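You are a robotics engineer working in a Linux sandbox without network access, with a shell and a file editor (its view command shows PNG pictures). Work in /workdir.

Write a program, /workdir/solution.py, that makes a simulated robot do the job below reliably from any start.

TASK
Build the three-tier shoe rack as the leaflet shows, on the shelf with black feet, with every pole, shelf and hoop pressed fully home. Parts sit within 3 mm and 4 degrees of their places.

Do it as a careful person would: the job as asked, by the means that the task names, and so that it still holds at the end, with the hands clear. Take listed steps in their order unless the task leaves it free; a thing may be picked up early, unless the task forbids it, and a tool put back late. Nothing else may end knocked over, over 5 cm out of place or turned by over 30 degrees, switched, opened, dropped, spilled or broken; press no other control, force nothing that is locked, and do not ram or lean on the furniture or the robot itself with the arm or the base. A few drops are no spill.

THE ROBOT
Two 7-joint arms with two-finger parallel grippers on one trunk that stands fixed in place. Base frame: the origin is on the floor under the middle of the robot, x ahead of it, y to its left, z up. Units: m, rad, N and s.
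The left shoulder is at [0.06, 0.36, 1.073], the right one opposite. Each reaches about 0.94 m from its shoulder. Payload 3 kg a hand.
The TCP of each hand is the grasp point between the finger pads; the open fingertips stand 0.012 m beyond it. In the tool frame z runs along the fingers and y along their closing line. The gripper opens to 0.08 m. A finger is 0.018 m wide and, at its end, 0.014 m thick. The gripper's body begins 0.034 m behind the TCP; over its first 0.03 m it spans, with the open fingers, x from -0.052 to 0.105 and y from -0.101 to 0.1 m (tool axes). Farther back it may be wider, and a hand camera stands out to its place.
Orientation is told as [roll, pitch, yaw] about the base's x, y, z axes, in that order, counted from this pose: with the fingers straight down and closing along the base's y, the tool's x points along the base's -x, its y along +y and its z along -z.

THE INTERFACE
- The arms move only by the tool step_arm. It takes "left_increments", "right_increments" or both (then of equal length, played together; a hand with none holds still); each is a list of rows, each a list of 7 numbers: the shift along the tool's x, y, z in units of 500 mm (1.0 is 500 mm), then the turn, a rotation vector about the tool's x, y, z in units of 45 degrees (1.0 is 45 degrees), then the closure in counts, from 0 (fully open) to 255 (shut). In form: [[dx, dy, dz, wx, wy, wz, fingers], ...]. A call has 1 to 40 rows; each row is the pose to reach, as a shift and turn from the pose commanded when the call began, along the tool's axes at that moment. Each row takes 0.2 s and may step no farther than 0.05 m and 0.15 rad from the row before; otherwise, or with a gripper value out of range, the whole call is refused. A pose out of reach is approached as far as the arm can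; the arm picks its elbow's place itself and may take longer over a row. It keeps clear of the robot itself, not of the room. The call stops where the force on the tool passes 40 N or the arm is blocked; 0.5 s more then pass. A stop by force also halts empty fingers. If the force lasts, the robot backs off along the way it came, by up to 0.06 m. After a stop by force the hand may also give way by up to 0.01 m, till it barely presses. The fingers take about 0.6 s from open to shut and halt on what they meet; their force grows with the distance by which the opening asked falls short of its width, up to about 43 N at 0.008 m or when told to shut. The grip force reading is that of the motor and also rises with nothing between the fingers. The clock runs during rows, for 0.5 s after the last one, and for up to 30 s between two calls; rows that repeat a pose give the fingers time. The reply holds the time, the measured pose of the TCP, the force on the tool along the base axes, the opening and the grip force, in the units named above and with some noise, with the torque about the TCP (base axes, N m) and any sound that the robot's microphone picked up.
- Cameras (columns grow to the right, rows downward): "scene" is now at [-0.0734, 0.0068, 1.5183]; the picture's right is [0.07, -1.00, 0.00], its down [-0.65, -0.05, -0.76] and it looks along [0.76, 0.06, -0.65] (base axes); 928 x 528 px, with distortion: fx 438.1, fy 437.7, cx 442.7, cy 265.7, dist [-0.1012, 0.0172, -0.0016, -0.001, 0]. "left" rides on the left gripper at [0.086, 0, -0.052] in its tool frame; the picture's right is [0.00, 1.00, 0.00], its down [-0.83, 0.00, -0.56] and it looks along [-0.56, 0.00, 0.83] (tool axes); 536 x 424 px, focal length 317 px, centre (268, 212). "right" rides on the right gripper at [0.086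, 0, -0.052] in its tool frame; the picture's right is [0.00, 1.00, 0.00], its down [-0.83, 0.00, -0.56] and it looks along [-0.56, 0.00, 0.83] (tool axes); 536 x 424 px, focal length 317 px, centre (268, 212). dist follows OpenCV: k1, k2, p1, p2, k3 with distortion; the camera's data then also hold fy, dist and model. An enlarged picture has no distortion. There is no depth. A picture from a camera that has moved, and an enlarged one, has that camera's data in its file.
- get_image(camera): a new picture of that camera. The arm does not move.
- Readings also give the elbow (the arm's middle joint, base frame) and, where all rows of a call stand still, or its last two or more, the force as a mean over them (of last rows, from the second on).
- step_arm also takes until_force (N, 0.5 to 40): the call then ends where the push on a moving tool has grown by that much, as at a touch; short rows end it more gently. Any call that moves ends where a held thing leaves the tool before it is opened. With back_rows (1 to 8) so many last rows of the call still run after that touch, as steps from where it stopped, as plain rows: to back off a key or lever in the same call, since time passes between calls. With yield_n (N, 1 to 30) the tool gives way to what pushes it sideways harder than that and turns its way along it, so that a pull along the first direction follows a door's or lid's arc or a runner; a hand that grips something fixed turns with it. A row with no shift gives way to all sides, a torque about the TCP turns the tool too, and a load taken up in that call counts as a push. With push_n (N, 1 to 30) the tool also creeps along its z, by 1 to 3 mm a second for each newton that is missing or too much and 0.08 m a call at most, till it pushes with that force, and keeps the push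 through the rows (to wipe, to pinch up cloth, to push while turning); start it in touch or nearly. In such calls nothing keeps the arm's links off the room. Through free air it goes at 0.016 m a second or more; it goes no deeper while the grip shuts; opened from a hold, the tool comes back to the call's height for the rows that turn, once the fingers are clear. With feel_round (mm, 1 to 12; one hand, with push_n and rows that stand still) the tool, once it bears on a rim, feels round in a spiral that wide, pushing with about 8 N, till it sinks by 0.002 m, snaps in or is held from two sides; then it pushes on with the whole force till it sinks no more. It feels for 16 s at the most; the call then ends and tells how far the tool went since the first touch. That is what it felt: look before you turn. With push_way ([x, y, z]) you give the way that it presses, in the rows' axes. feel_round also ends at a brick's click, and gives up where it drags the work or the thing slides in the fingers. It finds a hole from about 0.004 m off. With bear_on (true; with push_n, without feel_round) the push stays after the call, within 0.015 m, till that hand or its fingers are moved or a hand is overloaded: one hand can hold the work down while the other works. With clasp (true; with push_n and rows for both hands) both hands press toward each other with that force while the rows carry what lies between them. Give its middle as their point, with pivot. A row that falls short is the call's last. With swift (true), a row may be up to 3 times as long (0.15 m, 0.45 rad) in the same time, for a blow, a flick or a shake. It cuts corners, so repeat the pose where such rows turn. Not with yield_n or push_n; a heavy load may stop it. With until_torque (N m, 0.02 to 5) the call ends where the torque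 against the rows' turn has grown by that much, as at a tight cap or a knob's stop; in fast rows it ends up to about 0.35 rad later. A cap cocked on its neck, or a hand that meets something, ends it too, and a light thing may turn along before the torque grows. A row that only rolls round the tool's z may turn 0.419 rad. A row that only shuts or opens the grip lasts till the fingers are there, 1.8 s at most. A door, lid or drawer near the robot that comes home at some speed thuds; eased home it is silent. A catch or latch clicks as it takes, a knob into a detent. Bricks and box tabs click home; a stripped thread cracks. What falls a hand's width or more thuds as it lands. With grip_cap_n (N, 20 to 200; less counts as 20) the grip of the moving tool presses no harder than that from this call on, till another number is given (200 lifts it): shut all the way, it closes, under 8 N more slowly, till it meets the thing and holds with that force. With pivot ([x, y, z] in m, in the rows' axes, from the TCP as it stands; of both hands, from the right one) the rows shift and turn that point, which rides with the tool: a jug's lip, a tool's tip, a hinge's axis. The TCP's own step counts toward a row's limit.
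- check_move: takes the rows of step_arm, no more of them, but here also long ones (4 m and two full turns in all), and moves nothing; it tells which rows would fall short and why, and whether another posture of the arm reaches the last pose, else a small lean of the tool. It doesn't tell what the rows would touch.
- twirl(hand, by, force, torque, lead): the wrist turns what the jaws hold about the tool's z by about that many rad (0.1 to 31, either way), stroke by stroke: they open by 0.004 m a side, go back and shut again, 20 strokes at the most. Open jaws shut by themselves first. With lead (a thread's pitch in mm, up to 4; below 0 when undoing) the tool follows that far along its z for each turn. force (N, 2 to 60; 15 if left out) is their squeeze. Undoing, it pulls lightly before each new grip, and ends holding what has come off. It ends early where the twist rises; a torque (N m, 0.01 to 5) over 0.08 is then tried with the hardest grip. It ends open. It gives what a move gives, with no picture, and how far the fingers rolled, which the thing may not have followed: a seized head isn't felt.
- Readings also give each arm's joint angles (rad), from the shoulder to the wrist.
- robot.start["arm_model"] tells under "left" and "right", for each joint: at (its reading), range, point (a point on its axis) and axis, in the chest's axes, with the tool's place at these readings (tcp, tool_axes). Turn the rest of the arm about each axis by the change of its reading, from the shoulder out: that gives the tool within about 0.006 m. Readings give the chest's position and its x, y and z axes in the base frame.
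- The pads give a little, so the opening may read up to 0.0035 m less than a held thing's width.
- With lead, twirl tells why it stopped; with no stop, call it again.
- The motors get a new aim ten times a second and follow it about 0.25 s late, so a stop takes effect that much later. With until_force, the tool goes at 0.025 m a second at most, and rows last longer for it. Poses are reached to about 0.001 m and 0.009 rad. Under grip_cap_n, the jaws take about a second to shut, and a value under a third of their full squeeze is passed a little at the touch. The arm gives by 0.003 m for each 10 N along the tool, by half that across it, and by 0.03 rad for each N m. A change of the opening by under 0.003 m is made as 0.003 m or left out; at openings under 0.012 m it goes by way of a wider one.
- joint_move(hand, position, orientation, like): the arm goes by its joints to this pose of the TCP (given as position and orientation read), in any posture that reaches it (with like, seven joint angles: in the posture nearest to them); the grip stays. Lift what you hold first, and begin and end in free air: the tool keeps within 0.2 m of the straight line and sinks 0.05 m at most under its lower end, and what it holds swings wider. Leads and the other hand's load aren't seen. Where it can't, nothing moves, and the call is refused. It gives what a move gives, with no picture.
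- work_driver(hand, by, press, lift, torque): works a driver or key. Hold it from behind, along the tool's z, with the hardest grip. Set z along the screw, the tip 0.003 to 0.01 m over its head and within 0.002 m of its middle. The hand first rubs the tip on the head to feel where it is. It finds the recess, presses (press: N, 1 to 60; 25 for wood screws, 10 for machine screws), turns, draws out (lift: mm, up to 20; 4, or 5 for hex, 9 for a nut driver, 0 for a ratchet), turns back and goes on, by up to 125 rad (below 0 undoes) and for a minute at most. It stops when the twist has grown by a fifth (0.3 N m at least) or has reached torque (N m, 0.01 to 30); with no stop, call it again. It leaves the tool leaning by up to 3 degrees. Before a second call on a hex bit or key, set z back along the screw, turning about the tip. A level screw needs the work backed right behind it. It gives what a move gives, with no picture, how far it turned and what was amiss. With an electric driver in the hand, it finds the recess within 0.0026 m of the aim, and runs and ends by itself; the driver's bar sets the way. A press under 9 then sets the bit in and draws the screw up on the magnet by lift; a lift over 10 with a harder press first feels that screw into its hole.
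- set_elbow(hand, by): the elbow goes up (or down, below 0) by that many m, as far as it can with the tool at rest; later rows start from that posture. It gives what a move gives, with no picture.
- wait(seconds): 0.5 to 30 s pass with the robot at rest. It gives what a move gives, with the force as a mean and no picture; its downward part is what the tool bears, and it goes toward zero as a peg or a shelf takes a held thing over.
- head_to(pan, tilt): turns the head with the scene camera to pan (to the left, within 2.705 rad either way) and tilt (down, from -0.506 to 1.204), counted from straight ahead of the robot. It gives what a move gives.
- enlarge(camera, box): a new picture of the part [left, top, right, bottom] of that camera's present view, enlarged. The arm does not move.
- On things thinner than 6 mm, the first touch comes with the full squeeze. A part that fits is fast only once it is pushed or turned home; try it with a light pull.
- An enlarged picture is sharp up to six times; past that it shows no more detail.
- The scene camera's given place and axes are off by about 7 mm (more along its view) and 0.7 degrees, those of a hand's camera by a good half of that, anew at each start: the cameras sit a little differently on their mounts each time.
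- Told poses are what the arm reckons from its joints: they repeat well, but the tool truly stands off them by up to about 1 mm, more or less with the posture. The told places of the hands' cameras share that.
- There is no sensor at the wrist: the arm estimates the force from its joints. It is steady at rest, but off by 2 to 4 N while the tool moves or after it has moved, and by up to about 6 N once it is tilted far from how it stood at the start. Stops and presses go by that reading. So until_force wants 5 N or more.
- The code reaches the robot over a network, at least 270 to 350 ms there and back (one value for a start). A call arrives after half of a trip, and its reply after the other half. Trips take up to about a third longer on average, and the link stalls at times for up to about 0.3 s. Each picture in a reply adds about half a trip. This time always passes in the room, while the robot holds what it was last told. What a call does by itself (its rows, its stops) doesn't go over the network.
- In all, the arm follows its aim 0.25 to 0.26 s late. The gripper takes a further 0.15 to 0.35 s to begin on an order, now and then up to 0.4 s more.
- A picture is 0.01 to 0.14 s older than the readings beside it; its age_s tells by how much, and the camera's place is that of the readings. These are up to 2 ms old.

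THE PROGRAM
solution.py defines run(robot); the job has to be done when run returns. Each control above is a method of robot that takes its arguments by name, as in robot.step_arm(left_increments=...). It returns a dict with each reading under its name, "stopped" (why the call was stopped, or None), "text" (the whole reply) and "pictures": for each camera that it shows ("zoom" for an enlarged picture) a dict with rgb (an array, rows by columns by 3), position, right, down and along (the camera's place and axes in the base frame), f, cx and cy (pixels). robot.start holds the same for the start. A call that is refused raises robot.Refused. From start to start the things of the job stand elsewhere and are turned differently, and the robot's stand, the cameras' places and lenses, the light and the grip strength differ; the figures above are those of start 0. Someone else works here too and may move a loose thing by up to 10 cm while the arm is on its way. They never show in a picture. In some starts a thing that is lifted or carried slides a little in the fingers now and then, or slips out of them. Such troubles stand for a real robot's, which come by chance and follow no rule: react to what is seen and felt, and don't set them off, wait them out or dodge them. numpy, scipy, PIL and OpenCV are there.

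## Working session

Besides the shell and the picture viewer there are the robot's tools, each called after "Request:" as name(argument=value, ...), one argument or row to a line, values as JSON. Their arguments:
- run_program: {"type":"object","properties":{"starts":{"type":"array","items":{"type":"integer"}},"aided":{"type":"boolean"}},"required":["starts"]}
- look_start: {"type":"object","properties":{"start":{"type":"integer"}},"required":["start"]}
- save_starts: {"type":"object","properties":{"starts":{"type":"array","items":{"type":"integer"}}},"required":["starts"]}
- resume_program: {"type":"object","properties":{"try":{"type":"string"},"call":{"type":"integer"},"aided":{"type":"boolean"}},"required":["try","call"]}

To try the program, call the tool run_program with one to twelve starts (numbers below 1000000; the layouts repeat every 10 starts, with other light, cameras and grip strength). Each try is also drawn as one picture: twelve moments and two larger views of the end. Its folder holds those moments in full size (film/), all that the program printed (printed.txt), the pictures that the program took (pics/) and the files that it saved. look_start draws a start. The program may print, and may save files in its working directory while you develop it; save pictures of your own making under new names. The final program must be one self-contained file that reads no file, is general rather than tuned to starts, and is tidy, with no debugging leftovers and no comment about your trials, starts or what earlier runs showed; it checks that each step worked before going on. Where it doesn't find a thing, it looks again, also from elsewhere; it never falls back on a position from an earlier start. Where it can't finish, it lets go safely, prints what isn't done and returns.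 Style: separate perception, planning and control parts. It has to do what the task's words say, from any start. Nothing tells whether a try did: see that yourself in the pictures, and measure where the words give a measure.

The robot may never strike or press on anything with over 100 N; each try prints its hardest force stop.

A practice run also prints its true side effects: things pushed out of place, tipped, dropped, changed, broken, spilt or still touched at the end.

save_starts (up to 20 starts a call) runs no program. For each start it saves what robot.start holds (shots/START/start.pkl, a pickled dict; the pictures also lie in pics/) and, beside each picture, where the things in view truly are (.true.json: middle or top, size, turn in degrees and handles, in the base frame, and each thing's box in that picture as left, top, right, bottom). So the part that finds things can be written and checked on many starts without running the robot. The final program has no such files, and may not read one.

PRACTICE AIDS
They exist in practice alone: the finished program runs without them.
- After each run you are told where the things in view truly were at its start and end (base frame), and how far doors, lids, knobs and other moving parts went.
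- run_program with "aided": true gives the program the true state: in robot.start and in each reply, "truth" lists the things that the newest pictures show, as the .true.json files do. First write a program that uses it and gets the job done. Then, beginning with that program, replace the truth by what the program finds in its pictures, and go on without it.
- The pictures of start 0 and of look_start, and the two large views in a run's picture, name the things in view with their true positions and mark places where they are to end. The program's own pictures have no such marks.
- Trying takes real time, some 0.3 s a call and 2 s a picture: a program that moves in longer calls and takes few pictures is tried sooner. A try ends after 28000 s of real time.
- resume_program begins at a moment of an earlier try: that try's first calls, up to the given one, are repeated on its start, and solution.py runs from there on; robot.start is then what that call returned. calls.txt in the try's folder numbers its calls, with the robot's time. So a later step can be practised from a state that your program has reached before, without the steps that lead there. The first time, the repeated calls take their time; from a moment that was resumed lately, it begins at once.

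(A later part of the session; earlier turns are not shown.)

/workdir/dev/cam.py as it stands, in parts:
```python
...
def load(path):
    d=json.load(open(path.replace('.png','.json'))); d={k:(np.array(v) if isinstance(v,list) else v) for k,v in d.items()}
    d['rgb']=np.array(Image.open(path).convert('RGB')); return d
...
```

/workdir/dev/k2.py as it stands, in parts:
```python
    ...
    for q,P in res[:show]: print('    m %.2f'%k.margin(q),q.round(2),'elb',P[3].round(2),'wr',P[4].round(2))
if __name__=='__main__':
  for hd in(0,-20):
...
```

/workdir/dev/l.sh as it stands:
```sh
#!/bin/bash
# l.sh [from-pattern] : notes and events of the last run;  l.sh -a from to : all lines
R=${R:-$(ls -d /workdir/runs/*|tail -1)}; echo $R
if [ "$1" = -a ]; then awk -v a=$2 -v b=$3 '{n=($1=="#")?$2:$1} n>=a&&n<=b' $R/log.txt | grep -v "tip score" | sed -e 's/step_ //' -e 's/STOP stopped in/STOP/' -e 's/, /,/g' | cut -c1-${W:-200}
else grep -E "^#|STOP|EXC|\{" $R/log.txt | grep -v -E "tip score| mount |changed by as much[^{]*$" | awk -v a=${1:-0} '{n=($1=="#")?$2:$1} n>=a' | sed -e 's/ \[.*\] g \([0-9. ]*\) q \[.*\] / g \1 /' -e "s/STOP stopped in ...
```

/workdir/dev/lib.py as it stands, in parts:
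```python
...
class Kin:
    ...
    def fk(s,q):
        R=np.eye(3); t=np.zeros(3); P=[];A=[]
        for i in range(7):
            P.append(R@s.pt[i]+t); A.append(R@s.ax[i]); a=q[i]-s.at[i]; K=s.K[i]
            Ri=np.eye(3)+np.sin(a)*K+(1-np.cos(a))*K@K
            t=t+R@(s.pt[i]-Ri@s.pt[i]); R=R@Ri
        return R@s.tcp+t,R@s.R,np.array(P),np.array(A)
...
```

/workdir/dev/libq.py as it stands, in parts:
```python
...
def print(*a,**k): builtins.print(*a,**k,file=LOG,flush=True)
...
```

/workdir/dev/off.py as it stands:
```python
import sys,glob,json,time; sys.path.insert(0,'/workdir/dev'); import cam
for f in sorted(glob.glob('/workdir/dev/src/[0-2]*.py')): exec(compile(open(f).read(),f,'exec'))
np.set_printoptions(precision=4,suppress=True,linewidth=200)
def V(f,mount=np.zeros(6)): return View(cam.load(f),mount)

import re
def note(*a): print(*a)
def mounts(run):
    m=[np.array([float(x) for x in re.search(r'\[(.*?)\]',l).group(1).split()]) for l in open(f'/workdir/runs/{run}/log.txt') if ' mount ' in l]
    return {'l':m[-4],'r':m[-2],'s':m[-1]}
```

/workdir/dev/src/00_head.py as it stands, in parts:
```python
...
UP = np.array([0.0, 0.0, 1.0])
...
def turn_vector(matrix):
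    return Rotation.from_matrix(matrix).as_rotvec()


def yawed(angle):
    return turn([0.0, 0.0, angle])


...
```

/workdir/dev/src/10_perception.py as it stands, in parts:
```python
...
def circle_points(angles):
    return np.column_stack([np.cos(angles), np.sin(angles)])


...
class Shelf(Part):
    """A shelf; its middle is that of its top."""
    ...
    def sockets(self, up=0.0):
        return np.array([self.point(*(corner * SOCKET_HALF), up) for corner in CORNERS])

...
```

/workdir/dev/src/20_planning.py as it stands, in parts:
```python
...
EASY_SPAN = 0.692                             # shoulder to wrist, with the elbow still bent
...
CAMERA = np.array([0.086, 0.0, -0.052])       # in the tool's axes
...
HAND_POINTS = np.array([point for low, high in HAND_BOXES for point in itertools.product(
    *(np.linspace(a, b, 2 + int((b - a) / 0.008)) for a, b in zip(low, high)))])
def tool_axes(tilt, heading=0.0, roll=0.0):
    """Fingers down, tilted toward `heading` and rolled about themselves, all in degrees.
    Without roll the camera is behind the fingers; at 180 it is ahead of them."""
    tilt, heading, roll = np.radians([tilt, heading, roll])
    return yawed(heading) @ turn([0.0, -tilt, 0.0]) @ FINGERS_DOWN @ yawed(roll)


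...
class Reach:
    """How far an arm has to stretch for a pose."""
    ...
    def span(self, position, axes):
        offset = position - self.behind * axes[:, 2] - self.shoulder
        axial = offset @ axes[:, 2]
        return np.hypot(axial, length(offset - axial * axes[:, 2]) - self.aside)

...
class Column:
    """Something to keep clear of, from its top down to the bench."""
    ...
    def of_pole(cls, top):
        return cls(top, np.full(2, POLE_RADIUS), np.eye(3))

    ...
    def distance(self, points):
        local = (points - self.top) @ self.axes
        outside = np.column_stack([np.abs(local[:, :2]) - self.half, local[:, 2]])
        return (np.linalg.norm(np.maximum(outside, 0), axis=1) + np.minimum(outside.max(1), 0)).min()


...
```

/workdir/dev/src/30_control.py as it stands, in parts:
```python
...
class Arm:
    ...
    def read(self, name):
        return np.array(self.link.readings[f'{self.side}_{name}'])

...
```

Request:
resume_program(
  try="037_start6",
  call=383,
  aided=true,
)

```text
start 6: the program ran to its end; ended at 721 s after 23 calls; force stops 0; side effects: sr top is still touched; picture: runs/038_start6/film.png
truly, at the start (base frame, m): footed shelf middle [0.765, -0.035, 0.76], turned -90.0 degrees; grid shelf middle [0.85, 0.422, 0.787], turned 0.0 degrees; wood-topped shelf middle [0.85, -0.492, 0.788], turned 0.0 degrees; copper pole middle [0.63, 0.27, 0.834], turned -90.0 degrees; copper pole middle [0.685, 0.27, 0.834], turned -90.0 degrees; copper pole middle [0.74, 0.27, 0.834], turned -90.0 degrees; copper pole middle [0.795, 0.27, 0.834], turned -90.0 degrees; copper pole middle [0.63, -0.34, 0.834], turned -90.0 degrees; copper pole middle [0.685, -0.34, 0.834], turned -90.0 degrees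; copper pole middle [0.74, -0.34, 0.834], turned -90.0 degrees; copper pole middle [0.795, -0.34, 0.834], turned -90.0 degrees; copper hoop middle [0.955, 0.27, 0.802], turned -90.0 degrees; copper hoop middle [0.955, -0.34, 0.802], turned -90.0 degrees; drying block middle [0.835, -0.34, 0.754], turned -90.0 degrees; drying rest middle [0.85, -0.492, 0.762], turned -90.0 degrees; drying block middle [0.835, 0.27, 0.754], turned -90.0 degrees
truly, at the end (base frame, m): footed shelf middle [0.764, -0.035, 0.76], turned -90.0 degrees; grid shelf middle [0.764, -0.035, 0.952], turned -90.0 degrees; wood-topped shelf middle [0.808, -0.186, 1.147], turned 45.0 degrees; copper pole middle [0.853, 0.206, 1.048], turned -95.0 degrees; copper pole middle [0.677, 0.206, 1.048], turned -7.0 degrees; copper pole middle [0.677, 0.206, 0.857], turned -97.0 degrees; copper pole middle [0.853, 0.206, 0.857], turned -120.0 degrees; copper pole middle [0.851, -0.276, 1.049], turned -87.0 degrees; copper pole middle [0.674, -0.275, 1.048], turned -176.0 degrees; copper pole middle [0.675, -0.275, 0.857], turned -87.0 degrees; copper pole middle [0.851, -0.276, 0.857], turned -63.0 degrees; copper hoop middle [0.955, 0.27, 0.802], turned -90.0 degrees
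time_s: 644.1
left_position: [0.5332, -0.02, 1.4639]
left_orientation: [-0.005, 1.117, 3.141]
left_force: [-0.8, -0.7, -1.1]
left_moment: [0.07, 0.03, -0.07]
left_finger_gap: 0.0365
left_grasp_force: 0.0
left_joint angles: [-0.042, -0.237, 0.74, 1.653, -0.702, 0.876, -2.147]
left_elbow: [0.0471, 0.3038, 1.3939]
right_position: [0.6425, -0.3171, 1.2275]
right_orientation: [1.683, 0.002, -0.787]
right_force: [2.3, -0.5, -1.4]
right_moment: [-0.66, 1.11, -0.03]
right_finger_gap: 0.0079
right_grasp_force: 38.7
right_joint angles: [-0.344, -0.194, 0.178, 2.33, 2.059, 1.148, -0.7]
right_elbow: [0.0829, -0.3529, 1.399]
right joints allow a turn about the tool's z of: [2.793, -2.967]
chest position:
```

```bash
cd /workdir; W=125 dev/l.sh -a 383 420; grep "^T" $(ls -d runs/*|tail -1)/log.txt
```

```text
/workdir/runs/038_start6
384 wait r 645.5 [0.6424,-0.3173,1.2279] [1.683,0.002,-0.789] F [2.6,-1.2,-0.2] M [-0.71,1.15,0.04] g 0.0079 39.0 q [-0.34,-0
385 wait r 646.8 [0.6424,-0.3172,1.2278] [1.683,0.002,-0.789] F [2.6,-1.3,-0.2] M [-0.71,1.15,0.04] g 0.0079 39.1 q [-0.34,-0
386 wait r 648.1 [0.6424,-0.3173,1.2278] [1.683,0.002,-0.789] F [2.6,-1.2,-0.2] M [-0.71,1.15,0.03] g 0.0079 38.7 q [-0.34,-0
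387 wait r 649.4 [0.6424,-0.3173,1.2278] [1.683,0.002,-0.789] F [2.8,-1.3,-0.2] M [-0.71,1.15,0.05] g 0.0079 38.4 q [-0.34,-0
388 wait r 650.7 [0.6424,-0.3173,1.2278] [1.683,0.002,-0.789] F [2.7,-1.3,-0.2] M [-0.71,1.15,0.04] g 0.0079 38.6 q [-0.34,-0
389 wait r 652.1 [0.6424,-0.3173,1.2278] [1.683,0.002,-0.789] F [2.8,-1.2,-0.4] M [-0.7,1.14,0.05] g 0.0079 39.5 q [-0.34,-0.
390 wait r 653.4 [0.6424,-0.3173,1.2278] [1.683,0.002,-0.789] F [2.7,-1.3,-0.3] M [-0.69,1.14,0.05] g 0.0079 39.0 q [-0.34,-0
391 wait r 654.7 [0.6424,-0.3173,1.2278] [1.683,0.002,-0.789] F [2.6,-1.3,-0.3] M [-0.7,1.14,0.04] g 0.0079 38.9 q [-0.34,-0.
392 wait r 656.0 [0.6424,-0.3173,1.2278] [1.683,0.002,-0.789] F [2.6,-1.3,-0.3] M [-0.71,1.13,0.05] g 0.0079 39.3 q [-0.34,-0
393 wait r 657.4 [0.6424,-0.3173,1.2278] [1.683,0.002,-0.789] F [2.7,-1.3,-0.3] M [-0.7,1.14,0.04] g 0.0079 39.2 q [-0.34,-0.
394 wait r 658.7 [0.6424,-0.3173,1.2278] [1.683,0.002,-0.789] F [2.7,-1.2,-0.2] M [-0.71,1.14,0.05] g 0.0079 38.9 q [-0.34,-0
395 wait r 660.0 [0.6424,-0.3173,1.2278] [1.683,0.002,-0.789] F [2.8,-1.4,-0.3] M [-0.7,1.15,0.06] g 0.0079 38.9 q [-0.34,-0.
396 wait r 670.9 [0.6424,-0.3173,1.2278] [1.683,0.002,-0.789] F [2.6,-1.3,-0.1] M [-0.73,1.15,0.04] g 0.0079 39.1 q [-0.34,-0
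397 wait r 681.7 [0.6424,-0.3173,1.2278] [1.683,0.002,-0.789] F [2.7,-1.3,-0.1] M [-0.72,1.16,0.05] g 0.0079 39.0 q [-0.34,-0
398 wait r 692.5 [0.6424,-0.3173,1.2278] [1.683,0.002,-0.789] F [2.7,-1.2,-0.2] M [-0.71,1.15,0.05] g 0.0079 39.0 q [-0.34,-0
399 wait r 703.3 [0.6424,-0.3173,1.2278] [1.683,0.002,-0.789] F [2.8,-1.3,-0.3] M [-0.7,1.15,0.06] g 0.0079 39.2 q [-0.34,-0.
400 r 706.3 [0.643,-0.3676,1.2274] [1.683,0.003,-1.183] F [1.3,0.5,-0.6] M [-0.26,1.19,-0.08] g 0.0119 38.7 q [-0.39,-0.28,0.
401 r 709.1 [0.6432,-0.317,1.228] [1.683,-0.002,-0.787] F [2.4,-0.7,-1.3] M [-0.69,0.91,0.0] g 0.0119 38.5 q [-0.38,-0.19,0.2
402 r 711.9 [0.6428,-0.3666,1.2275] [1.676,0.007,-1.183] F [2.5,1.0,-0.6] M [-0.35,1.11,-0.11] g 0.0119 39.0 q [-0.38,-0.28,0
403 r 714.7 [0.6436,-0.3168,1.2281] [1.676,0.0,-0.792] F [1.8,-0.9,-1.6] M [-0.72,0.97,-0.06] g 0.0117 39.3 q [-0.36,-0.19,0.
404 r 717.8 [0.6436,-0.3676,1.2273] [1.679,0.0,-1.18] F [2.5,1.0,0.1] M [-0.37,1.31,-0.08] g 0.0117 38.7 q [-0.37,-0.28,0.24,
405 r 720.6 [0.6435,-0.3172,1.2278] [1.677,0.0,-0.792] F [2.3,0.0,-1.1] M [-0.54,0.85,-0.08] g 0.0117 39.5 q [-0.35,-0.19,0.1
T 356 footed shelf [0.764, -0.035, 0.76] -90.0 0
T 356 grid shelf [0.764, -0.035, 0.952] -90.0 0
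T 356 wood-topped shelf [0.815, -0.178, 1.214] 45.0 1
T 356 copper pole [0.853, 0.206, 1.048] -95.0 0
T 356 copper pole [0.677, 0.206, 1.048] -7.0 0
T 356 copper pole [0.677, 0.206, 0.857] -97.0 0
T 356 copper pole [0.853, 0.206, 0.857] -120.0 0
T 356 copper pole [0.851, -0.276, 1.049] -87.0 0
T 356 copper pole [0.674, -0.275, 1.048] -176.0 1
T 356 copper pole [0.675, -0.275, 0.857] -87.0 0
T 356 copper pole [0.851, -0.276, 0.857] -63.0 0
T 356 copper hoop [0.955, 0.27, 0.802] -90.0 0
T 356 copper hoop [0.955, -0.34, 0.802] -90.0 0
T 400 wood-topped shelf [0.845, -0.309, 1.146] 23.0 18
T 401 wood-topped shelf [0.807, -0.185, 1.148] 46.0 18
```

```bash
cd /workdir
python - <<'E'
import pickle,numpy as np
s=pickle.load(open('shots/4/start.pkl','rb')); print(np.round(s['arm_model']['right']['range'],2).tolist())
E
grep -E "^T [0-9]+ (grid|footed|wood)|press_on|inspect|tops|SAVED|# [0-9]+ top " runs/037_start0/log.txt | awk '{n=$2} n>=60' | grep -v -E "^T .* [0-9]+\.0 [0-9]+$XX" | cut -c1-170 | head -5; grep -E "^T [0-9]+ (grid|footed|wood)|press_on|inspect|tops|SAVED|# [0-9]+ top " runs/037_start0/log.txt | cut -c1-170; n=$(grep "shelf gap" runs/037_start3/log.txt | head -1 | cut -d' ' -f2); R=runs/037_start3 W=170 dev/l.sh -a $((n+2)) $((n+5))
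```

```text
[[-2.86, 2.86], [-1.73, 1.73], [-2.86, 2.86], [0.1, 3.04], [-2.86, 2.86], [-0.58, 3.12], [-3.65, 2.08]]
# 73 top (1.0000 0.0096 [-0.0007  0.0003  0.    ])
# 100 top (1.0000 0.0096 [-0.0005  0.0004  0.    ])
# 125 top (0.9500 0.0096 [0.0003 0.0002 0.    ])
# 127 SAVED poles1 real 204
T 135 grid shelf [0.797, 0.434, 0.787] -2.0 0
# 28 SAVED ready real 48
# 50 top (0.9333 0.0098 [0.0004 0.0003 0.    ])
# 73 top (1.0000 0.0096 [-0.0007  0.0003  0.    ])
# 100 top (1.0000 0.0096 [-0.0005  0.0004  0.    ])
# 125 top (0.9500 0.0096 [0.0003 0.0002 0.    ])
# 127 SAVED poles1 real 204
T 135 grid shelf [0.797, 0.434, 0.787] -2.0 0
# 143 tops [-0.0012 -0.0006  0.0013] ([-0.8 -0.3] [1.1 0.2] [-0.3  0.2] [0.2 0.1]) (1.0000 0.8917 0.8583 0.9000)
T 147 grid shelf [0.806, 0.433, 0.787] -3.0 0
T 149 grid shelf [0.805, 0.432, 0.79] -3.0 1
T 150 grid shelf [0.809, 0.433, 0.846] -3.0 1
T 151 grid shelf [0.809, 0.432, 0.946] -3.0 1
T 152 grid shelf [0.82, 0.431, 1.023] -3.0 1
T 153 grid shelf [0.8, 0.251, 1.025] -25.0 1
T 154 grid shelf [0.775, 0.1, 1.021] -48.0 1
T 155 grid shelf [0.765, 0.003, 1.022] -71.0 1
T 156 grid shelf [0.791, -0.031, 1.023] -94.0 1
T 157 grid shelf [0.789, -0.031, 1.021] -94.0 1
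T 159 grid shelf [0.79, -0.029, 1.001] -94.0 1
T 162 grid shelf [0.792, -0.03, 0.984] -93.0 2
T 165 grid shelf [0.79, -0.029, 0.983] -93.0 2
T 168 grid shelf [0.789, -0.029, 0.97] -93.0 2
T 171 grid shelf [0.791, -0.029, 0.969] -93.0 2
T 174 grid shelf [0.791, -0.029, 0.958] -93.0 0
# 182 inspect 4 0.0001 ((-0.7000 -0.6000 4.0000) (-0.6000 -0.3000 4.2000) (0.2000 -0.3000 4.2000) (0.2000 -0.6000 3.9000))
# 196 press_on False 0.0031
T 202 grid shelf [0.791, -0.029, 0.956] -93.0 1
T 210 grid shelf [0.791, -0.029, 0.954] -93.0 1
# 211 press_on False 0.0029
# 227 press_on False 0.0020
T 237 grid shelf [0.792, -0.029, 0.952] -93.0 0
# 242 press_on False 0.0023
# 248 inspect 4 0.0000 ((-0.3000 -0.3000 -1.5000) (-0.3000 0.1000 -1.4000) (0.9000 0.1000 -0.5000) (0.9000 -0.4000 -0.6000))
# 249 SAVED shelf1 real 419
# 275 top (0.9667 0.0097 [0.0006 0.0008 0.    ])
# 304 top (0.9667 0.0095 [-0.0008 -0.0003  0.    ])
# 330 top (1.0000 0.0096 [ 0.0007 -0.0008  0.    ])
# 355 top (1.0000 0.0096 [-0.0001  0.0001  0.    ])
# 357 SAVED poles2 real 686
T 365 wood-topped shelf [0.793, -0.514, 0.788] 0.0 0
# 373 tops [-0.0019 -0.0023  0.0007] ([ 0.7 -0.2] [-0.5  0.3] [-0.  -0.2] [0. 0.]) (1.0000 1.0000 0.8500 1.0000)
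T 377 wood-topped shelf [0.805, -0.514, 0.788] 0.0 0
T 378 wood-topped shelf [0.807, -0.514, 0.79] 0.0 1
T 380 wood-topped shelf [0.809, -0.514, 0.841] 0.0 0
T 381 wood-topped shelf [0.809, -0.514, 0.944] 0.0 1
T 382 wood-topped shelf [0.851, -0.513, 1.213] 0.0 1
T 383 wood-topped shelf [0.848, -0.346, 1.212] 21.0 0
T 384 wood-topped shelf [0.829, -0.195, 1.214] 43.0 1
T 385 wood-topped shelf [0.804, -0.086, 1.212] 65.0 0
T 386 wood-topped shelf [0.79, -0.027, 1.212] 86.0 1
T 389 wood-topped shelf [0.791, -0.028, 1.193] 87.0 1
T 392 wood-topped shelf [0.792, -0.03, 1.176] 87.0 1
T 395 wood-topped shelf [0.792, -0.028, 1.177] 87.0 1
T 398 wood-topped shelf [0.792, -0.029, 1.163] 87.0 1
T 404 wood-topped shelf [0.791, -0.029, 1.15] 87.0 0
# 412 inspect 4 0.0001 ((-0.3000 0.5000 4.7000) (-0.3000 0.7000 4.2000) (0.3000 0.7000 2.4000) (0.3000 0.5000 3.0000))
# 428 press_on False 0.0050
T 434 wood-topped shelf [0.791, -0.028, 1.148] 87.0 1
# 441 press_on False 0.0048
T 452 wood-topped shelf [0.791, -0.028, 1.146] 87.0 0
# 456 press_on False 0.0046
T 464 grid shelf [0.79, -0.028, 0.952] -93.0 0
T 466 wood-topped shelf [0.789, -0.028, 1.145] 87.0 0
# 470 press_on False 0.0079
# 476 inspect 4 0.0000 ((-1.1000 0.8000 0.1000) (-1.1000 0.4000 -0.4000) (-2.1000 0.5000 -2.4000) (-2.1000 0.8000 -1.9000))
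# 477 SAVED shelf2 real 979
T 488 grid shelf [0.794, -0.04, 0.953] -93.0 0
T 488 wood-topped shelf [0.794, -0.04, 1.146] 87.0 0
T 490 grid shelf [0.792, -0.04, 0.953] -93.0 0
T 490 wood-topped shelf [0.792, -0.041, 1.146] 87.0 0
T 505 wood-topped shelf [0.792, -0.039, 1.146] 87.0 0
T 506 grid shelf [0.792, -0.037, 0.953] -93.0 0
T 525 wood-topped shelf [0.791, -0.037, 1.146] 87.0 0
T 526 grid shelf [0.79, -0.036, 0.953] -93.0 0
T 529 wood-topped shelf [0.789, -0.036, 1.146] 88.0 0
# 531 press_on True 0.0110
# 545 press_on False 0.0008
# 548 SAVED hoopleft real 1174
T 570 grid shelf [0.79, -0.034, 0.953] -93.0 0
T 591 wood-topped shelf [0.789, -0.034, 1.146] 87.0 0
# 594 press_on True -0.0019
# 607 press_on False -0.0030
# 610 SAVED hoopright real 1329
runs/037_start3
156 l 257.4 [0.5864,0.4282,0.862] [-1.688,0.002,1.635] F [0.8,4.0,2.3] M [0.39,0.97,-0.59] g 0.0054 q [-0.83,0.62,0.52,2.6,2.8,1.6,-1.85]  
157 l 259.8 [0.5869,0.4286,0.9615] [-1.688,0.002,1.635] F [1.0,4.7,0.2] M [0.3,0.89,-0.55] g 0.0054 q [-1.39,0.41,1.11,2.69,2.86,1.34,-1.85]  
158 l 261.9 [0.5989,0.4292,1.0412] [-1.689,0.002,1.635] F [1.1,2.4,1.2] M [0.23,0.95,-0.45] g 0.0054 q [-1.86,0.82,1.57,2.64,2.86,1.01,-2.23]  
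159 l 264.9 [0.6123,0.3381,1.0403] [-1.688,0.004,1.215] F [0.3,3.7,1.6] M [0.56,0.87,-0.46] g 0.0054 q [-1.68,0.87,1.54,2.53,2.51,0.76,-2.0]  
```

```bash
cd /workdir; R=runs/037_start0 W=175 dev/l.sh -a 457 490 | grep -v "^T"; R=runs/037_start0 W=175 dev/l.sh -a 511 532| grep -v "^T"; grep -E " mount " runs/037_start0/log.txt | cut -c1-260
```

```text
runs/037_start0
457 l 759.5 [0.7264,0.1931,1.1959] [-0.005,0.002,-0.117] F [0.0,-1.0,-1.6] M [0.11,0.02,0.01] g 0.0 q [0.25,0.47,-0.01,1.1,0.01,1.58,0.12]  
458 l 760.5 [0.7272,0.1928,1.2209] [-0.005,0.002,-0.117] F [-1.2,-1.5,-1.6] M [0.21,-0.12,-0.02] g 0.0 q [0.25,0.51,-0.01,0.97,0.01,1.67,0.13]  
459 joint l 762.6 [0.8856,0.1842,1.2206] [0.005,-0.677,-0.11] F [-0.3,-0.6,-0.9] M [0.26,-0.14,0.1] g 0.0 q [0.25,0.65,-0.05,1.0,-0.06,0.82,0.14]  
460 l 763.6 [0.8854,0.1842,1.2048] [-0.005,-0.689,-0.101] F [-1.8,-0.4,-0.2] M [0.23,-0.16,0.06] g 0.0 q [0.28,0.64,-0.1,1.07,-0.02,0.75,0.13]  
461 l 764.7 [0.8855,0.1839,1.1961] [-0.007,-0.679,-0.101] F [-1.4,-1.3,-1.6] M [0.21,-0.35,0.06] g 0.0 q [0.28,0.64,-0.1,1.09,-0.02,0.74,0.13]  
462 l 767.4 [0.885,0.1845,1.1852] [-0.007,-0.665,-0.102] F [-1.4,-0.3,-0.7] M [0.16,-0.13,0.02] g 0.0 q [0.28,0.64,-0.09,1.1,-0.02,0.74,0.13] STOP row 10 (left hand): the forc
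463 l 768.8 [0.885,0.1846,1.1842] [0.0,-0.661,-0.103] F [0.9,0.0,4.7] M [0.18,0.4,0.04] g 0.0 q [0.28,0.64,-0.1,1.1,-0.02,0.74,0.13]  
464 l 770.2 [0.8839,0.1851,1.1826] [-0.012,-0.655,-0.096] F [0.9,0.2,11.3] M [0.32,1.11,-0.07] g 0.0 q [0.28,0.64,-0.09,1.1,-0.01,0.75,0.13]  
465 l 771.7 [0.8838,0.1843,1.1813] [-0.012,-0.648,-0.105] F [0.8,-1.3,15.6] M [0.27,1.63,0.0] g 0.0 q [0.27,0.64,-0.09,1.1,-0.01,0.76,0.12]  
466 l 773.1 [0.8834,0.185,1.181] [-0.002,-0.651,-0.103] F [2.3,-0.3,22.9] M [0.39,2.35,-0.03] g 0.0 q [0.28,0.64,-0.09,1.1,-0.02,0.75,0.13]  
467 l 774.4 [0.8841,0.1845,1.1815] [-0.014,-0.658,-0.1] F [0.7,1.1,25.8] M [0.33,2.71,0.01] g 0.0 q [0.27,0.64,-0.09,1.1,-0.01,0.74,0.12]  
468 l 775.6 [0.8852,0.1838,1.1824] [-0.003,-0.667,-0.109] F [0.3,2.1,28.2] M [0.31,3.01,-0.31] g 0.0 q [0.28,0.65,-0.09,1.1,-0.02,0.73,0.12]  
469 l 776.5 [0.8852,0.184,1.1826] [-0.005,-0.668,-0.107] F [1.6,2.1,31.3] M [0.34,3.41,-0.27] g 0.0 q [0.28,0.64,-0.09,1.11,-0.02,0.73,0.13]  
470 l 778.4 [0.8841,0.185,1.1841] [-0.007,-0.663,-0.098] F [0.4,-0.2,3.6] M [0.21,0.42,-0.03] g 0.0 q [0.28,0.64,-0.09,1.11,-0.02,0.74,0.13]  
# 470 press_on False 0.0079
471 l 779.4 [0.8849,0.1851,1.2009] [-0.005,-0.674,-0.1] F [-0.4,-0.4,-0.9] M [0.18,-0.16,-0.1] g 0.0 q [0.28,0.64,-0.09,1.07,-0.02,0.77,0.13]  
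472 l 780.5 [0.8849,0.185,1.2216] [-0.005,-0.676,-0.1] F [-1.4,-0.6,-0.9] M [0.21,-0.22,-0.02] g 0.0 q [0.27,0.65,-0.09,1.0,-0.02,0.82,0.13]  
473 joint l 784.0 [0.3799,0.4698,1.25] [0.002,-0.262,0.002] F [-1.4,-1.2,-1.3] M [0.16,-0.28,0.0] g 0.0 q [-0.21,-0.85,-0.11,2.41,-0.01,1.33,-0.29]  
474 joint l 787.5 [0.5628,-0.0164,1.4607] [-0.007,1.119,3.136] F [-2.0,0.9,-2.1] M [0.24,-0.3,-0.19] g 0.0 q [0.0,-0.15,0.7,1.6,-0.77,0.87,-2.14]  
# 476 inspect 4 0.0000 ((-1.1000 0.8000 0.1000) (-1.1000 0.4000 -0.4000) (-2.1000 0.5000 -2.4000) (-2.1000 0.8000 -1.9000))
477 joint l 792.4 [0.3797,0.4705,1.2498] [0.002,-0.265,0.004] F [-2.4,-1.2,-0.3] M [0.16,-0.26,0.01] g 0.0 q [-0.21,-0.85,-0.11,2.41,-0.01,1.32,-0.29]  
# 477 SAVED shelf2 real 979
478 joint r 796.0 [0.5676,0.0063,1.4502] [0.009,1.114,-3.131] F [-0.7,-2.5,1.5] M [0.29,0.29,0.5] g 0.0 q [-0.22,-0.22,0.84,1.66,-0.66,0.79,-2.19]  
# 480 deck [ 0.7929 -0.0293  1.1601] [0.0536 0.9986 0.    ] 4 0.0002
481 l 798.7 [0.3801,0.4704,1.25] [0.004,-0.263,0.0] F [-2.0,-1.0,-0.3] M [0.07,-0.27,-0.08] g 0.0359 q [-0.21,-0.85,-0.11,2.41,-0.01,1.32,-0.29]  
482 joint l 801.4 [0.6985,0.3807,1.0491] [0.002,-0.611,-0.962] F [-0.5,-0.2,-2.3] M [-0.01,-0.05,0.06] g 0.0359 q [-0.61,0.21,0.51,2.0,0.65,0.77,-1.52]  
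483 l 803.6 [0.793,0.3567,0.9187] [0.0,-0.611,-0.962] F [0.1,-2.9,-1.7] M [0.33,0.05,-0.11] g 0.0359 q [-0.44,0.67,0.44,1.69,0.49,0.58,-1.46]  
# 484 find_hoop [0.9332 0.2681 0.7495] [0.9999 0.0149 0.    ] 0.8929
# 484 hoop grip [0.844  0.2684 0.8025] [ 0.3359 -0.4649 -0.8192] 0.0158
485 l 806.0 [0.8203,0.3008,0.8605] [-0.003,-0.609,-0.942] F [-0.8,-1.1,-1.8] M [0.05,-0.11,-0.05] g 0.0359 q [-0.3,0.85,0.41,1.56,0.45,0.49,-1.39]  
# 486 find_hoop [0.9335 0.2685 0.7503] [0.9998 0.0197 0.    ] 0.9018
487 l 807.8 [0.831,0.2866,0.8362] [0.002,-0.615,-0.939] F [1.0,-1.6,-0.7] M [0.18,0.2,0.0] g 0.0359 q [-0.27,0.92,0.4,1.49,0.44,0.46,-1.37]  
488 l 810.2 [0.8455,0.271,0.8043] [0.005,-0.614,-0.937] F [0.2,-1.5,-0.9] M [0.05,0.07,-0.02] g 0.0359 q [-0.22,1.03,0.39,1.38,0.42,0.45,-1.35]  {'the left forearm leant on so
489 l 811.7 [0.8449,0.2703,0.8039] [0.007,-0.614,-0.938] F [0.9,-1.0,0.9] M [0.04,0.21,-0.05] g 0.0161 q [-0.22,1.03,0.39,1.39,0.42,0.44,-1.35]  {'the left forearm leant on so
490 l 814.0 [0.8444,0.2688,0.8312] [0.002,-0.613,-0.943] F [0.2,-1.5,-3.4] M [0.01,-0.04,-0.13] g 0.0161 q [-0.22,0.97,0.39,1.41,0.41,0.48,-1.33]  {'the left forearm leant on 
runs/037_start0
511 l 843.8 [0.7173,0.2046,1.1977] [-0.011,-0.628,-0.974] F [-0.1,0.0,19.4] M [0.17,-0.19,-0.07] g 0.0161 q [-0.35,0.14,0.52,1.75,0.5,0.89,-1.07]  
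512 l 845.0 [0.7171,0.2044,1.1976] [-0.012,-0.627,-0.972] F [-0.2,1.2,24.6] M [0.24,-0.07,-0.07] g 0.0161 q [-0.35,0.14,0.52,1.75,0.5,0.89,-1.06]  
513 l 846.0 [0.7168,0.2043,1.1974] [-0.012,-0.627,-0.97] F [-0.1,1.1,26.3] M [0.24,-0.02,-0.06] g 0.0161 q [-0.35,0.14,0.52,1.75,0.5,0.89,-1.06]  
514 l 847.4 [0.7167,0.2043,1.1976] [-0.014,-0.625,-0.969] F [0.4,-0.9,5.1] M [0.2,0.0,-0.02] g 0.0161 q [-0.35,0.14,0.52,1.75,0.5,0.89,-1.06]  
# 514 press (False 1.1974) [[-0.0005  0.002  -0.0152]
# 516    anchor (0.4667 None)
# 516    anchor (None 0.5083)
# 516 look 0.8333 ((0.7000 0.6000 -14.5000) (0.7000 1.2000 -10.9000)) [ 14.7 -21.3 -50. ]
517 l 850.4 [0.7165,0.2044,1.1976] [-0.012,-0.623,-0.969] F [0.6,-2.0,-0.7] M [0.16,0.18,0.02] g 0.0359 q [-0.35,0.14,0.52,1.75,0.5,0.89,-1.06]  
518 l 852.5 [0.6947,0.2384,1.2508] [-0.021,-0.618,-0.963] F [0.7,-1.7,-1.5] M [0.19,0.18,-0.19] g 0.0359 q [-0.39,0.04,0.48,1.71,0.53,1.05,-1.08]  
519 joint r 856.1 [0.3795,-0.4707,1.2496] [-0.002,-0.262,0.0] F [0.6,0.3,1.8] M [0.09,0.32,0.08] g 0.0 q [-0.21,-0.85,-0.11,2.41,-0.01,1.33,-0.29]  
520 l 857.5 [0.6948,0.2381,1.2505] [-0.021,-0.618,-0.963] F [0.6,-1.3,-1.1] M [0.1,0.11,-0.15] g 0.0 q [-0.39,0.04,0.48,1.71,0.53,1.05,-1.08]  
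521 l 858.7 [0.6959,0.2388,1.3045] [-0.022,-0.616,-0.962] F [0.3,-1.4,-1.5] M [0.04,0.04,0.0] g 0.0 q [-0.39,0.07,0.48,1.56,0.49,1.17,-1.0]  
522 joint l 861.2 [0.8585,0.2079,1.3029] [0.002,-0.715,-0.094] F [-1.3,0.7,0.1] M [0.14,-0.06,-0.05] g 0.0 q [0.2,0.53,0.0,1.0,-0.09,0.9,0.14]  
523 l 862.3 [0.859,0.2079,1.288] [0.002,-0.717,-0.096] F [0.3,0.7,-0.2] M [0.13,0.02,-0.16] g 0.0 q [0.2,0.51,0.0,1.07,-0.09,0.85,0.14]  
524 l 863.3 [0.8594,0.2082,1.2788] [0.001,-0.716,-0.096] F [-1.1,-1.0,-0.5] M [0.25,-0.14,-0.06] g 0.0 q [0.2,0.51,0.0,1.1,-0.09,0.82,0.14]  
525 l 865.7 [0.8585,0.2086,1.2706] [-0.002,-0.709,-0.094] F [0.1,0.2,0.3] M [0.13,0.1,-0.12] g 0.0 q [0.2,0.5,0.0,1.13,-0.09,0.81,0.14] STOP row 8 (left hand): the force on th
526 l 867.1 [0.8577,0.2089,1.2691] [-0.005,-0.697,-0.092] F [1.2,0.4,6.7] M [0.09,0.72,-0.17] g 0.0 q [0.2,0.5,0.0,1.12,-0.09,0.83,0.14]  
527 l 868.5 [0.8561,0.2086,1.2686] [-0.01,-0.695,-0.089] F [1.3,1.6,12.9] M [0.17,1.28,-0.19] g 0.0 q [0.19,0.5,0.0,1.13,-0.08,0.82,0.14]  
528 l 870.0 [0.8567,0.2087,1.2679] [-0.007,-0.688,-0.096] F [0.3,1.0,18.6] M [0.06,1.9,-0.23] g 0.0 q [0.19,0.5,0.01,1.12,-0.08,0.83,0.13]  
529 l 871.6 [0.8566,0.2089,1.2682] [-0.004,-0.695,-0.094] F [1.0,1.7,27.6] M [0.26,2.85,-0.23] g 0.0 q [0.19,0.5,0.0,1.13,-0.09,0.82,0.14]  
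530 l 872.8 [0.8589,0.2086,1.2683] [0.0,-0.709,-0.099] F [-1.7,3.0,27.9] M [0.19,2.92,-0.23] g 0.0 q [0.2,0.5,0.0,1.13,-0.09,0.8,0.14]  {'heard': 'snap'}
531 l 874.6 [0.8573,0.2084,1.2689] [-0.003,-0.707,-0.098] F [-0.1,0.4,1.3] M [0.18,0.07,-0.07] g 0.0 q [0.19,0.49,0.0,1.14,-0.09,0.8,0.13]  
# 531 press_on True 0.0110
532 l 875.8 [0.8577,0.2079,1.288] [-0.004,-0.714,-0.094] F [-1.1,-1.0,-1.2] M [0.24,-0.05,0.01] g 0.0 q [0.2,0.51,0.0,1.07,-0.09,0.85,0.14]  
# 19 mount [ 0.0003 -0.0016  0.0033  0.0032  0.0028 -0.0025] n 8 miss mm [0.1 0.6 0.3 0.2 0.3 0.2 0.3 0.2] pts ((0.7186 0.2169 0.7777) (0.8942 0.2056 0.7780))
# 19 mount [ 0.001  -0.0006  0.0054  0.0058  0.0016 -0.0119] n 18 miss mm [0.4 0.3 0.  0.1 0.5 0.5 0.2 0.2 0.  0.  0.  0.2 0.2 0.  0.1 0.4 0.1 0.2] pts ((0.7193 0.2160 0.7786) (0.8934 0.2062 0.7787) (0.6617 0.2696 0.9272))
# 28 mount [ 0.003   0.0003 -0.0008 -0.0012  0.0039  0.0014] n 6 miss mm [0.2 0.1 0.1 0.1 0.1 0.1] pts ((0.6906 -0.2636 0.7804) (0.8639 -0.2735 0.7807))
# 28 mount [ 0.0024 -0.0009 -0.0011 -0.0043  0.0056  0.0021] n 18 miss mm [0.2 0.2 0.  0.1 0.1 0.1 0.1 0.1 0.1 0.1 0.  0.2 0.1 0.1 0.2 0.1 0.1 0.1] pts ((0.6905 -0.2637 0.7799) (0.8642 -0.2735 0.7797) (0.6497 -0.3518 0.9287))
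# 28 mount [-0.0023 -0.002   0.0121 -0.0007  0.0046 -0.0106] n 11 miss mm [0.5 0.6 0.2 0.2 0.2 0.9 1.  0.6 0.2 0.5 0.2] pts ((0.7193 0.2160 0.7786) (0.8934 0.2062 0.7787) (0.6617 0.2696 0.9272))
```

```bash
cd /workdir; grep -H "leant\|thud\|knock" runs/037_*/log.txt | sed -e 's/runs.037_//' -e 's/\[.*\] g/ g/' | cut -c1-220; for s in 0 1 2 3 5 6; do awk -v s=$s '$2=="step_" && /g 0\.0 / {match($0,/F \[[^]]*\]/); f=substr($0,RSTART+3,RLENGTH-4); match($0,/M \[[^]]*\]/); m=substr($0,RSTART+3,RLENGTH-4); split(f,F,", "); split(m,M,", "); if (F[3]>20 && (M[1]^2+M[2]^2)>2) printf "%s:%s ", s,$1}' runs/037_start$s/log.txt; done; echo; cat dev/k6.py | head -60
```

```text
start0/log.txt:488 step_ l 810.2  g 0.0359 q [-0.22, 1.03, 0.39, 1.38, 0.42, 0.45, -1.35]  {'the left forearm leant on something, up to 10 N': ''}
start0/log.txt:489 step_ l 811.7  g 0.0161 q [-0.22, 1.03, 0.39, 1.39, 0.42, 0.44, -1.35]  {'the left forearm leant on something, up to 9 N': ''}
start0/log.txt:490 step_ l 814.0  g 0.0161 q [-0.22, 0.97, 0.39, 1.41, 0.41, 0.48, -1.33]  {'the left forearm leant on something, up to 6 N': ''}
start2/log.txt:384 step_ r 626.3  g 0.0078 q [-1.82, 0.51, 1.46, 2.62, 2.75, 0.98, -1.9] STOP stopped in row 4 (right hand): the arm was blocked; the commanded pose is now the measured one {'the right forearm leant on so
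0:466 0:467 0:468 0:469 0:529 0:530 
exec(open('/workdir/dev/off.py').read())
import pickle
src=open('/workdir/dev/lib.py').read(); exec(src[src.index('class Kin'):src.index('class Bot')])
s=pickle.load(open('/workdir/shots/4/start.pkl','rb')); K=Kin(s,'left')
print(K.rng.T)
rc=Reach(s['arm_model']['left'],np.array(s['chest position']))
def ik(p,R,q0,ey):
    def r(q):
        x,Rx,P,A=K.fk(q); return np.r_[p-x,0.3*turn_vector(R@Rx.T),0.01*(P[3][1]-ey),1e-4*(q-q0)]
    o=least_squares(r,q0); return o.x,o.cost
for p,t,h in (((.75,.42,1.05),30,-60),((.84,.32,.86),30,-60),((.867,.27,.815),30,-60),((.884,.337,.815),30,-60),((.884,.337,.815),35,-55),((.80,.36,.85),30,-60),((.70,.36,1.1),30,-60),((.66,.34,1.28),30,-60),((.677,.2055,1.27),30,-60),((.716,.216,1.27),30,-60),((.716,.216,1.27),35,-55)):
    R=tool_axes(t,h,0); q,c=ik(np.array(p),R,np.array(reaching_posture('left',R)),.38); print(p,t,h,'span %.3f'%rc.span(np.array(p),R),q.round(2),'el',K.fk(q)[2][3].round(2),'wr',K.fk(q)[2][5].round(3),np.round(reaching_posture('left',R)[-1],2))
```

```bash
cd /workdir; sed -n '/class Kin/,/class Bot/p' dev/lib.py | head -40; cat > dev/k7.py <<'E'
exec(open('/workdir/dev/off.py').read())
import pickle
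src=open('/workdir/dev/lib.py').read(); exec(src[src.index('class Kin'):src.index('class Bot')])
s=pickle.load(open('/workdir/shots/4/start.pkl','rb')); K=Kin(s,'left')
rc=Reach(s['arm_model']['left'],np.array(s['chest position'])); print(rc.shoulder,rc.behind,rc.aside)
for q in ([-0.22,1.03,0.39,1.38,0.42,0.45,-1.35],[-0.27,0.92,0.4,1.49,0.44,0.46,-1.37]):
    x,R,P,A=K.fk(np.array(q)); print(x,'\n',np.array(P).round(3),'\n',np.array(A).round(3))
E
python dev/k7.py; for r in 037_start5 037_start0; do for n in $(grep "hoop grip" runs/$r/log.txt | cut -d' ' -f2); do R=runs/$r W=150 dev/l.sh -a $((n+3)) $((n+5)) | grep -v "^T"; done; done
```

```text
class Kin:
    def __init__(s,start,hand):
        m=start['arm_model'][hand]; s.at=np.array(m['at']); s.rng=np.array(m['range'])
        s.pt=np.array(m['point'])+start['chest position']; s.ax=np.array(m['axis']); s.ax/=np.linalg.norm(s.ax,axis=1)[:,None]
        s.tcp=np.array(m['tcp'])+start['chest position']; s.R=np.array(m['tool_axes']).T
        s.K=[np.cross(np.eye(3),a) for a in s.ax]
    def fk(s,q):
        R=np.eye(3); t=np.zeros(3); P=[];A=[]
        for i in range(7):
            P.append(R@s.pt[i]+t); A.append(R@s.ax[i]); a=q[i]-s.at[i]; K=s.K[i]
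            Ri=np.eye(3)+np.sin(a)*K+(1-np.cos(a))*K@K
            t=t+R@(s.pt[i]-Ri@s.pt[i]); R=R@Ri
        return R@s.tcp+t,R@s.R,np.array(P),np.array(A)
    def ik(s,p,R,q0,it=80,margin=0.03,null=0.1):
        q=np.array(q0,float); lo=s.rng[:,0]+margin; hi=s.rng[:,1]-margin; lo[3]=0.5; mid=(lo+hi)/2; half=(hi-lo)/2
        for k in range(it):
            x,Rx,P,A=s.fk(q); e=np.r_[p-x,0.3*cv2.Rodrigues(R@Rx.T)[0][:,0]]
            if np.linalg.norm(e)<2e-4 and (k>it//2 or not null): break
            J=np.r_[np.cross(A,x-P).T,0.3*A.T]
            Ji=J.T@np.linalg.inv(J@J.T+1e-4*np.eye(6)); dq=Ji@e
            if null and k<it//2: dq+=(np.eye(7)-Ji@J)@(-null*((q-mid)/half)**5*3)
            q=np.clip(q+dq*min(1,0.3/np.abs(dq).max()),lo,hi)
        return q,np.linalg.norm(e)
    def margin(s,q):
        m=np.minimum(q-s.rng[:,0],s.rng[:,1]-q); m[3]=min(m[3],q[3]-0.467); return m.min()
class Bot:
[0.0599 0.3602 1.0729] 0.20693911999999998 0.08797901304369829
[0.8455 0.2722 0.8048] 
 [[0.06  0.36  1.073]
 [0.06  0.36  1.073]
 [0.324 0.419 1.236]
 [0.369 0.397 1.17 ]
 [0.696 0.33  0.963]
 [0.696 0.33  0.963]
 [0.811 0.319 0.886]] 
 [[ 0.     0.    -1.   ]
 [-0.218  0.976  0.   ]
 [-0.837 -0.187 -0.515]
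 [-0.011  0.945 -0.326]
 [-0.696  0.227  0.681]
 [-0.303  0.768 -0.565]
 [-0.344  0.465  0.816]]
[0.8325 0.2927 0.8378] 
 [[0.06  0.36  1.073]
 [0.06  0.36  1.073]
 [0.302 0.427 1.264]
 [0.355 0.409 1.204]
 [0.683 0.347 0.997]
 [0.683 0.347 0.997]
 [0.798 0.339 0.92 ]] 
 [[ 0.     0.    -1.   ]
 [-0.267  0.964  0.   ]
 [-0.767 -0.212 -0.606]
 [-0.018  0.951 -0.31 ]
 [-0.702  0.209  0.681]
 [-0.32   0.762 -0.563]
 [-0.346  0.459  0.818]]
runs/037_start5
489 l 839.7 [0.8527,0.2887,0.8372] [0.003,-0.604,-0.967] F [1.6,-0.1,0.1] M [-0.09,0.29,-0.06] g 0.0359 q [-0.25,0.99,0.39,1.36,0.37,0.54,-1.34]  
490 l 840.8 [0.8528,0.2885,0.8363] [-0.002,-0.613,-0.953] F [1.6,0.3,1.0] M [-0.06,0.27,-0.03] g 0.0359 q [-0.25,0.99,0.4,1.36,0.38,0.53,-1.34]  
491 l 843.3 [0.8654,0.2697,0.8041] [-0.002,-0.613,-0.953] F [3.4,1.1,1.2] M [-0.18,0.54,-0.11] g 0.0359 q [-0.2,1.1,0.38,1.24,0.36,0.53,-1.31]  
runs/037_start5
555 r 949.8 [0.8405,-0.3787,0.865] [-0.002,-0.613,0.968] F [-1.1,-2.8,-0.2] M [0.14,-0.15,0.13] g 0.0359 q [-0.36,0.9,0.36,1.4,0.45,0.64,-1.48]  
# 556 find_hoop [ 0.9526 -0.3429  0.7537] [0.9999 0.0131 0.    ] 0.9286
557 r 951.8 [0.8516,-0.3646,0.839] [-0.007,-0.606,0.981] F [0.0,-2.2,-1.6] M [0.24,0.02,0.17] g 0.0359 q [-0.32,0.98,0.35,1.33,0.43,0.63,-1.46]  
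runs/037_start0
487 l 807.8 [0.831,0.2866,0.8362] [0.002,-0.615,-0.939] F [1.0,-1.6,-0.7] M [0.18,0.2,0.0] g 0.0359 q [-0.27,0.92,0.4,1.49,0.44,0.46,-1.37]  
488 l 810.2 [0.8455,0.271,0.8043] [0.005,-0.614,-0.937] F [0.2,-1.5,-0.9] M [0.05,0.07,-0.02] g 0.0359 q [-0.22,1.03,0.39,1.38,0.42,0.45,-1.35]  {'the
489 l 811.7 [0.8449,0.2703,0.8039] [0.007,-0.614,-0.938] F [0.9,-1.0,0.9] M [0.04,0.21,-0.05] g 0.0161 q [-0.22,1.03,0.39,1.39,0.42,0.44,-1.35]  {'the
runs/037_start0
558 r 918.1 [0.8705,-0.3609,0.8352] [0.005,-0.679,1.03] F [1.4,0.2,1.5] M [0.0,0.14,0.13] g 0.0359 q [-0.34,1.09,0.4,1.17,0.44,0.72,-1.52]  
559 r 920.5 [0.8836,-0.3393,0.8059] [0.005,-0.679,1.03] F [0.3,1.4,0.6] M [-0.12,0.01,0.28] g 0.0359 q [-0.28,1.2,0.39,1.04,0.42,0.72,-1.5]  
560 r 921.9 [0.8834,-0.3396,0.8055] [0.007,-0.677,1.03] F [-0.3,-1.1,0.4] M [0.15,0.01,0.17] g 0.0159 q [-0.28,1.2,0.39,1.04,0.42,0.72,-1.5]  
```

```bash
cd /workdir; cat > dev/k7.py <<'E'
exec(open('/workdir/dev/off.py').read())
import pickle
src=open('/workdir/dev/lib.py').read(); exec(src[src.index('class Kin'):src.index('class Bot')])
s=pickle.load(open('/workdir/shots/4/start.pkl','rb')); K=Kin(s,'left')
rc=Reach(s['arm_model']['left'],np.array(s['chest position']))
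def ik(p,R,q3,q0):
    def r(q):
        x,Rx,P,A=K.fk(q); return np.r_[p-x,0.3*turn_vector(R@Rx.T),0.02*(q[2]-q3)]
    return least_squares(r,q0).x
def cloud(q):
    x,R,P,A=K.fk(q); W=P[5]; a6=-A[5]; f=-A[4]; g=np.cross(a6,f)
    c=circle_points(np.linspace(0,6.283,24)); ring=c[:,:1]*f+c[:,1:]*g; ring2=c[:,:1]*a6+c[:,1:]*g
    pts=[W+d*a6+0.05*ring for d in (-.05,0,.04,.08,.113)]+[W-d*f+a6*(.113-.03-.25*d)+0.03*ring2 for d in (.04,.08,.12,.16)]+[W-d*f+0.06*ring2 for d in (.2,.26)]
    return np.vstack(pts), x+HAND_POINTS@R.T
def dist(pts,deck):
    d=min(Column.of_pole(t+0.384*UP).distance(pts) for t in deck.sockets())
    for z in (0,.192,.384):
        l=(pts-deck.middle-(z-.01)*UP)@deck.axes; o=np.abs(l)-[.2525,.1,.01]
        d=min(d,(np.linalg.norm(np.maximum(o,0),axis=1)+np.minimum(o.max(1),0)).min())
    return d
L=[((.791,-.029,-3),(.93,.272,0),(.972,-.333,3)),((.765,-.035,0),(.932,.262,-1),(.968,-.337,-2)),((.75,-.043,0),(.953,.264,1),(.955,-.34,0)),((.762,-.034,-2),(.929,.263,0),(.953,-.329,0)),((.765,-.035,0),(.955,.27,0),(.955,-.34,0)),((.79,-.025,0),(.93,.26,0),(.98,-.33,0))]
if __name__=='__main__':
  for t,sw in ((35,55),(39,60),(43,55),(43,60),(46,55),(50,50)):
    out=''
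    for (x,y,a),*hs in L:
        for (hx,hy,ha),sg in zip(hs,(1,-1)):
            deck=Shelf(np.array([x,y*sg,.779]),yawed(np.radians(90+a*sg))); ha*=sg
            leg=np.array([hx,hy*sg,.805])-.088*yawed(np.radians(ha))[:,0]; R=tool_axes(t,ha-sw)
            ds=[[dist(c,deck) for c in cloud(ik(leg,R,q3,np.array([-.2,1,.4,1.4,.4,.45,-1.35])))] for q3 in (.2,.39,.55)]
            out+=' %3.0f/%2.0f%s'%(min(d[0] for d in ds)*1e3,ds[0][1]*1e3,'!' if rc.span(leg,R)>EASY_SPAN else ' ')
    R=tool_axes(t,-sw); tip=(np.array([.176,0,-.053])@R-CAMERA); print(t,sw,out,'u far tip',round(317*tip[1]/(tip@[-.56,0,.83])))
E
python dev/k7.py
```

```text
35 55   -8/18   15/29   -0/26    4/15    4/21    9/15   -9/30    8/14    5/30    9/30   -8/23    6/30! u far tip 223
39 60    1/20   32/37!  15/32   18/23   21/30   22/22    7/36   21/21   23/37   26/37   -5/26   23/37! u far tip 253
43 55    3/18   34/35   17/35   20/21   22/27   25/20    6/39   23/19   24/35   28/35   -6/23   24/35  u far tip 227
43 60   13/20   42/40!  28/37   28/26   32/32   32/25   18/41   30/24   34/39   37/39    2/26   33/39! u far tip 256
46 55   12/18   42/37   30/39   28/23   33/29   31/22   21/37   30/22   34/37   38/37    4/23   32/37  u far tip 228
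50 50   22/15   47/35   40/33   27/21   37/26   32/20   33/31   31/20   39/35   39/35   18/18   36/35  u far tip 204
```

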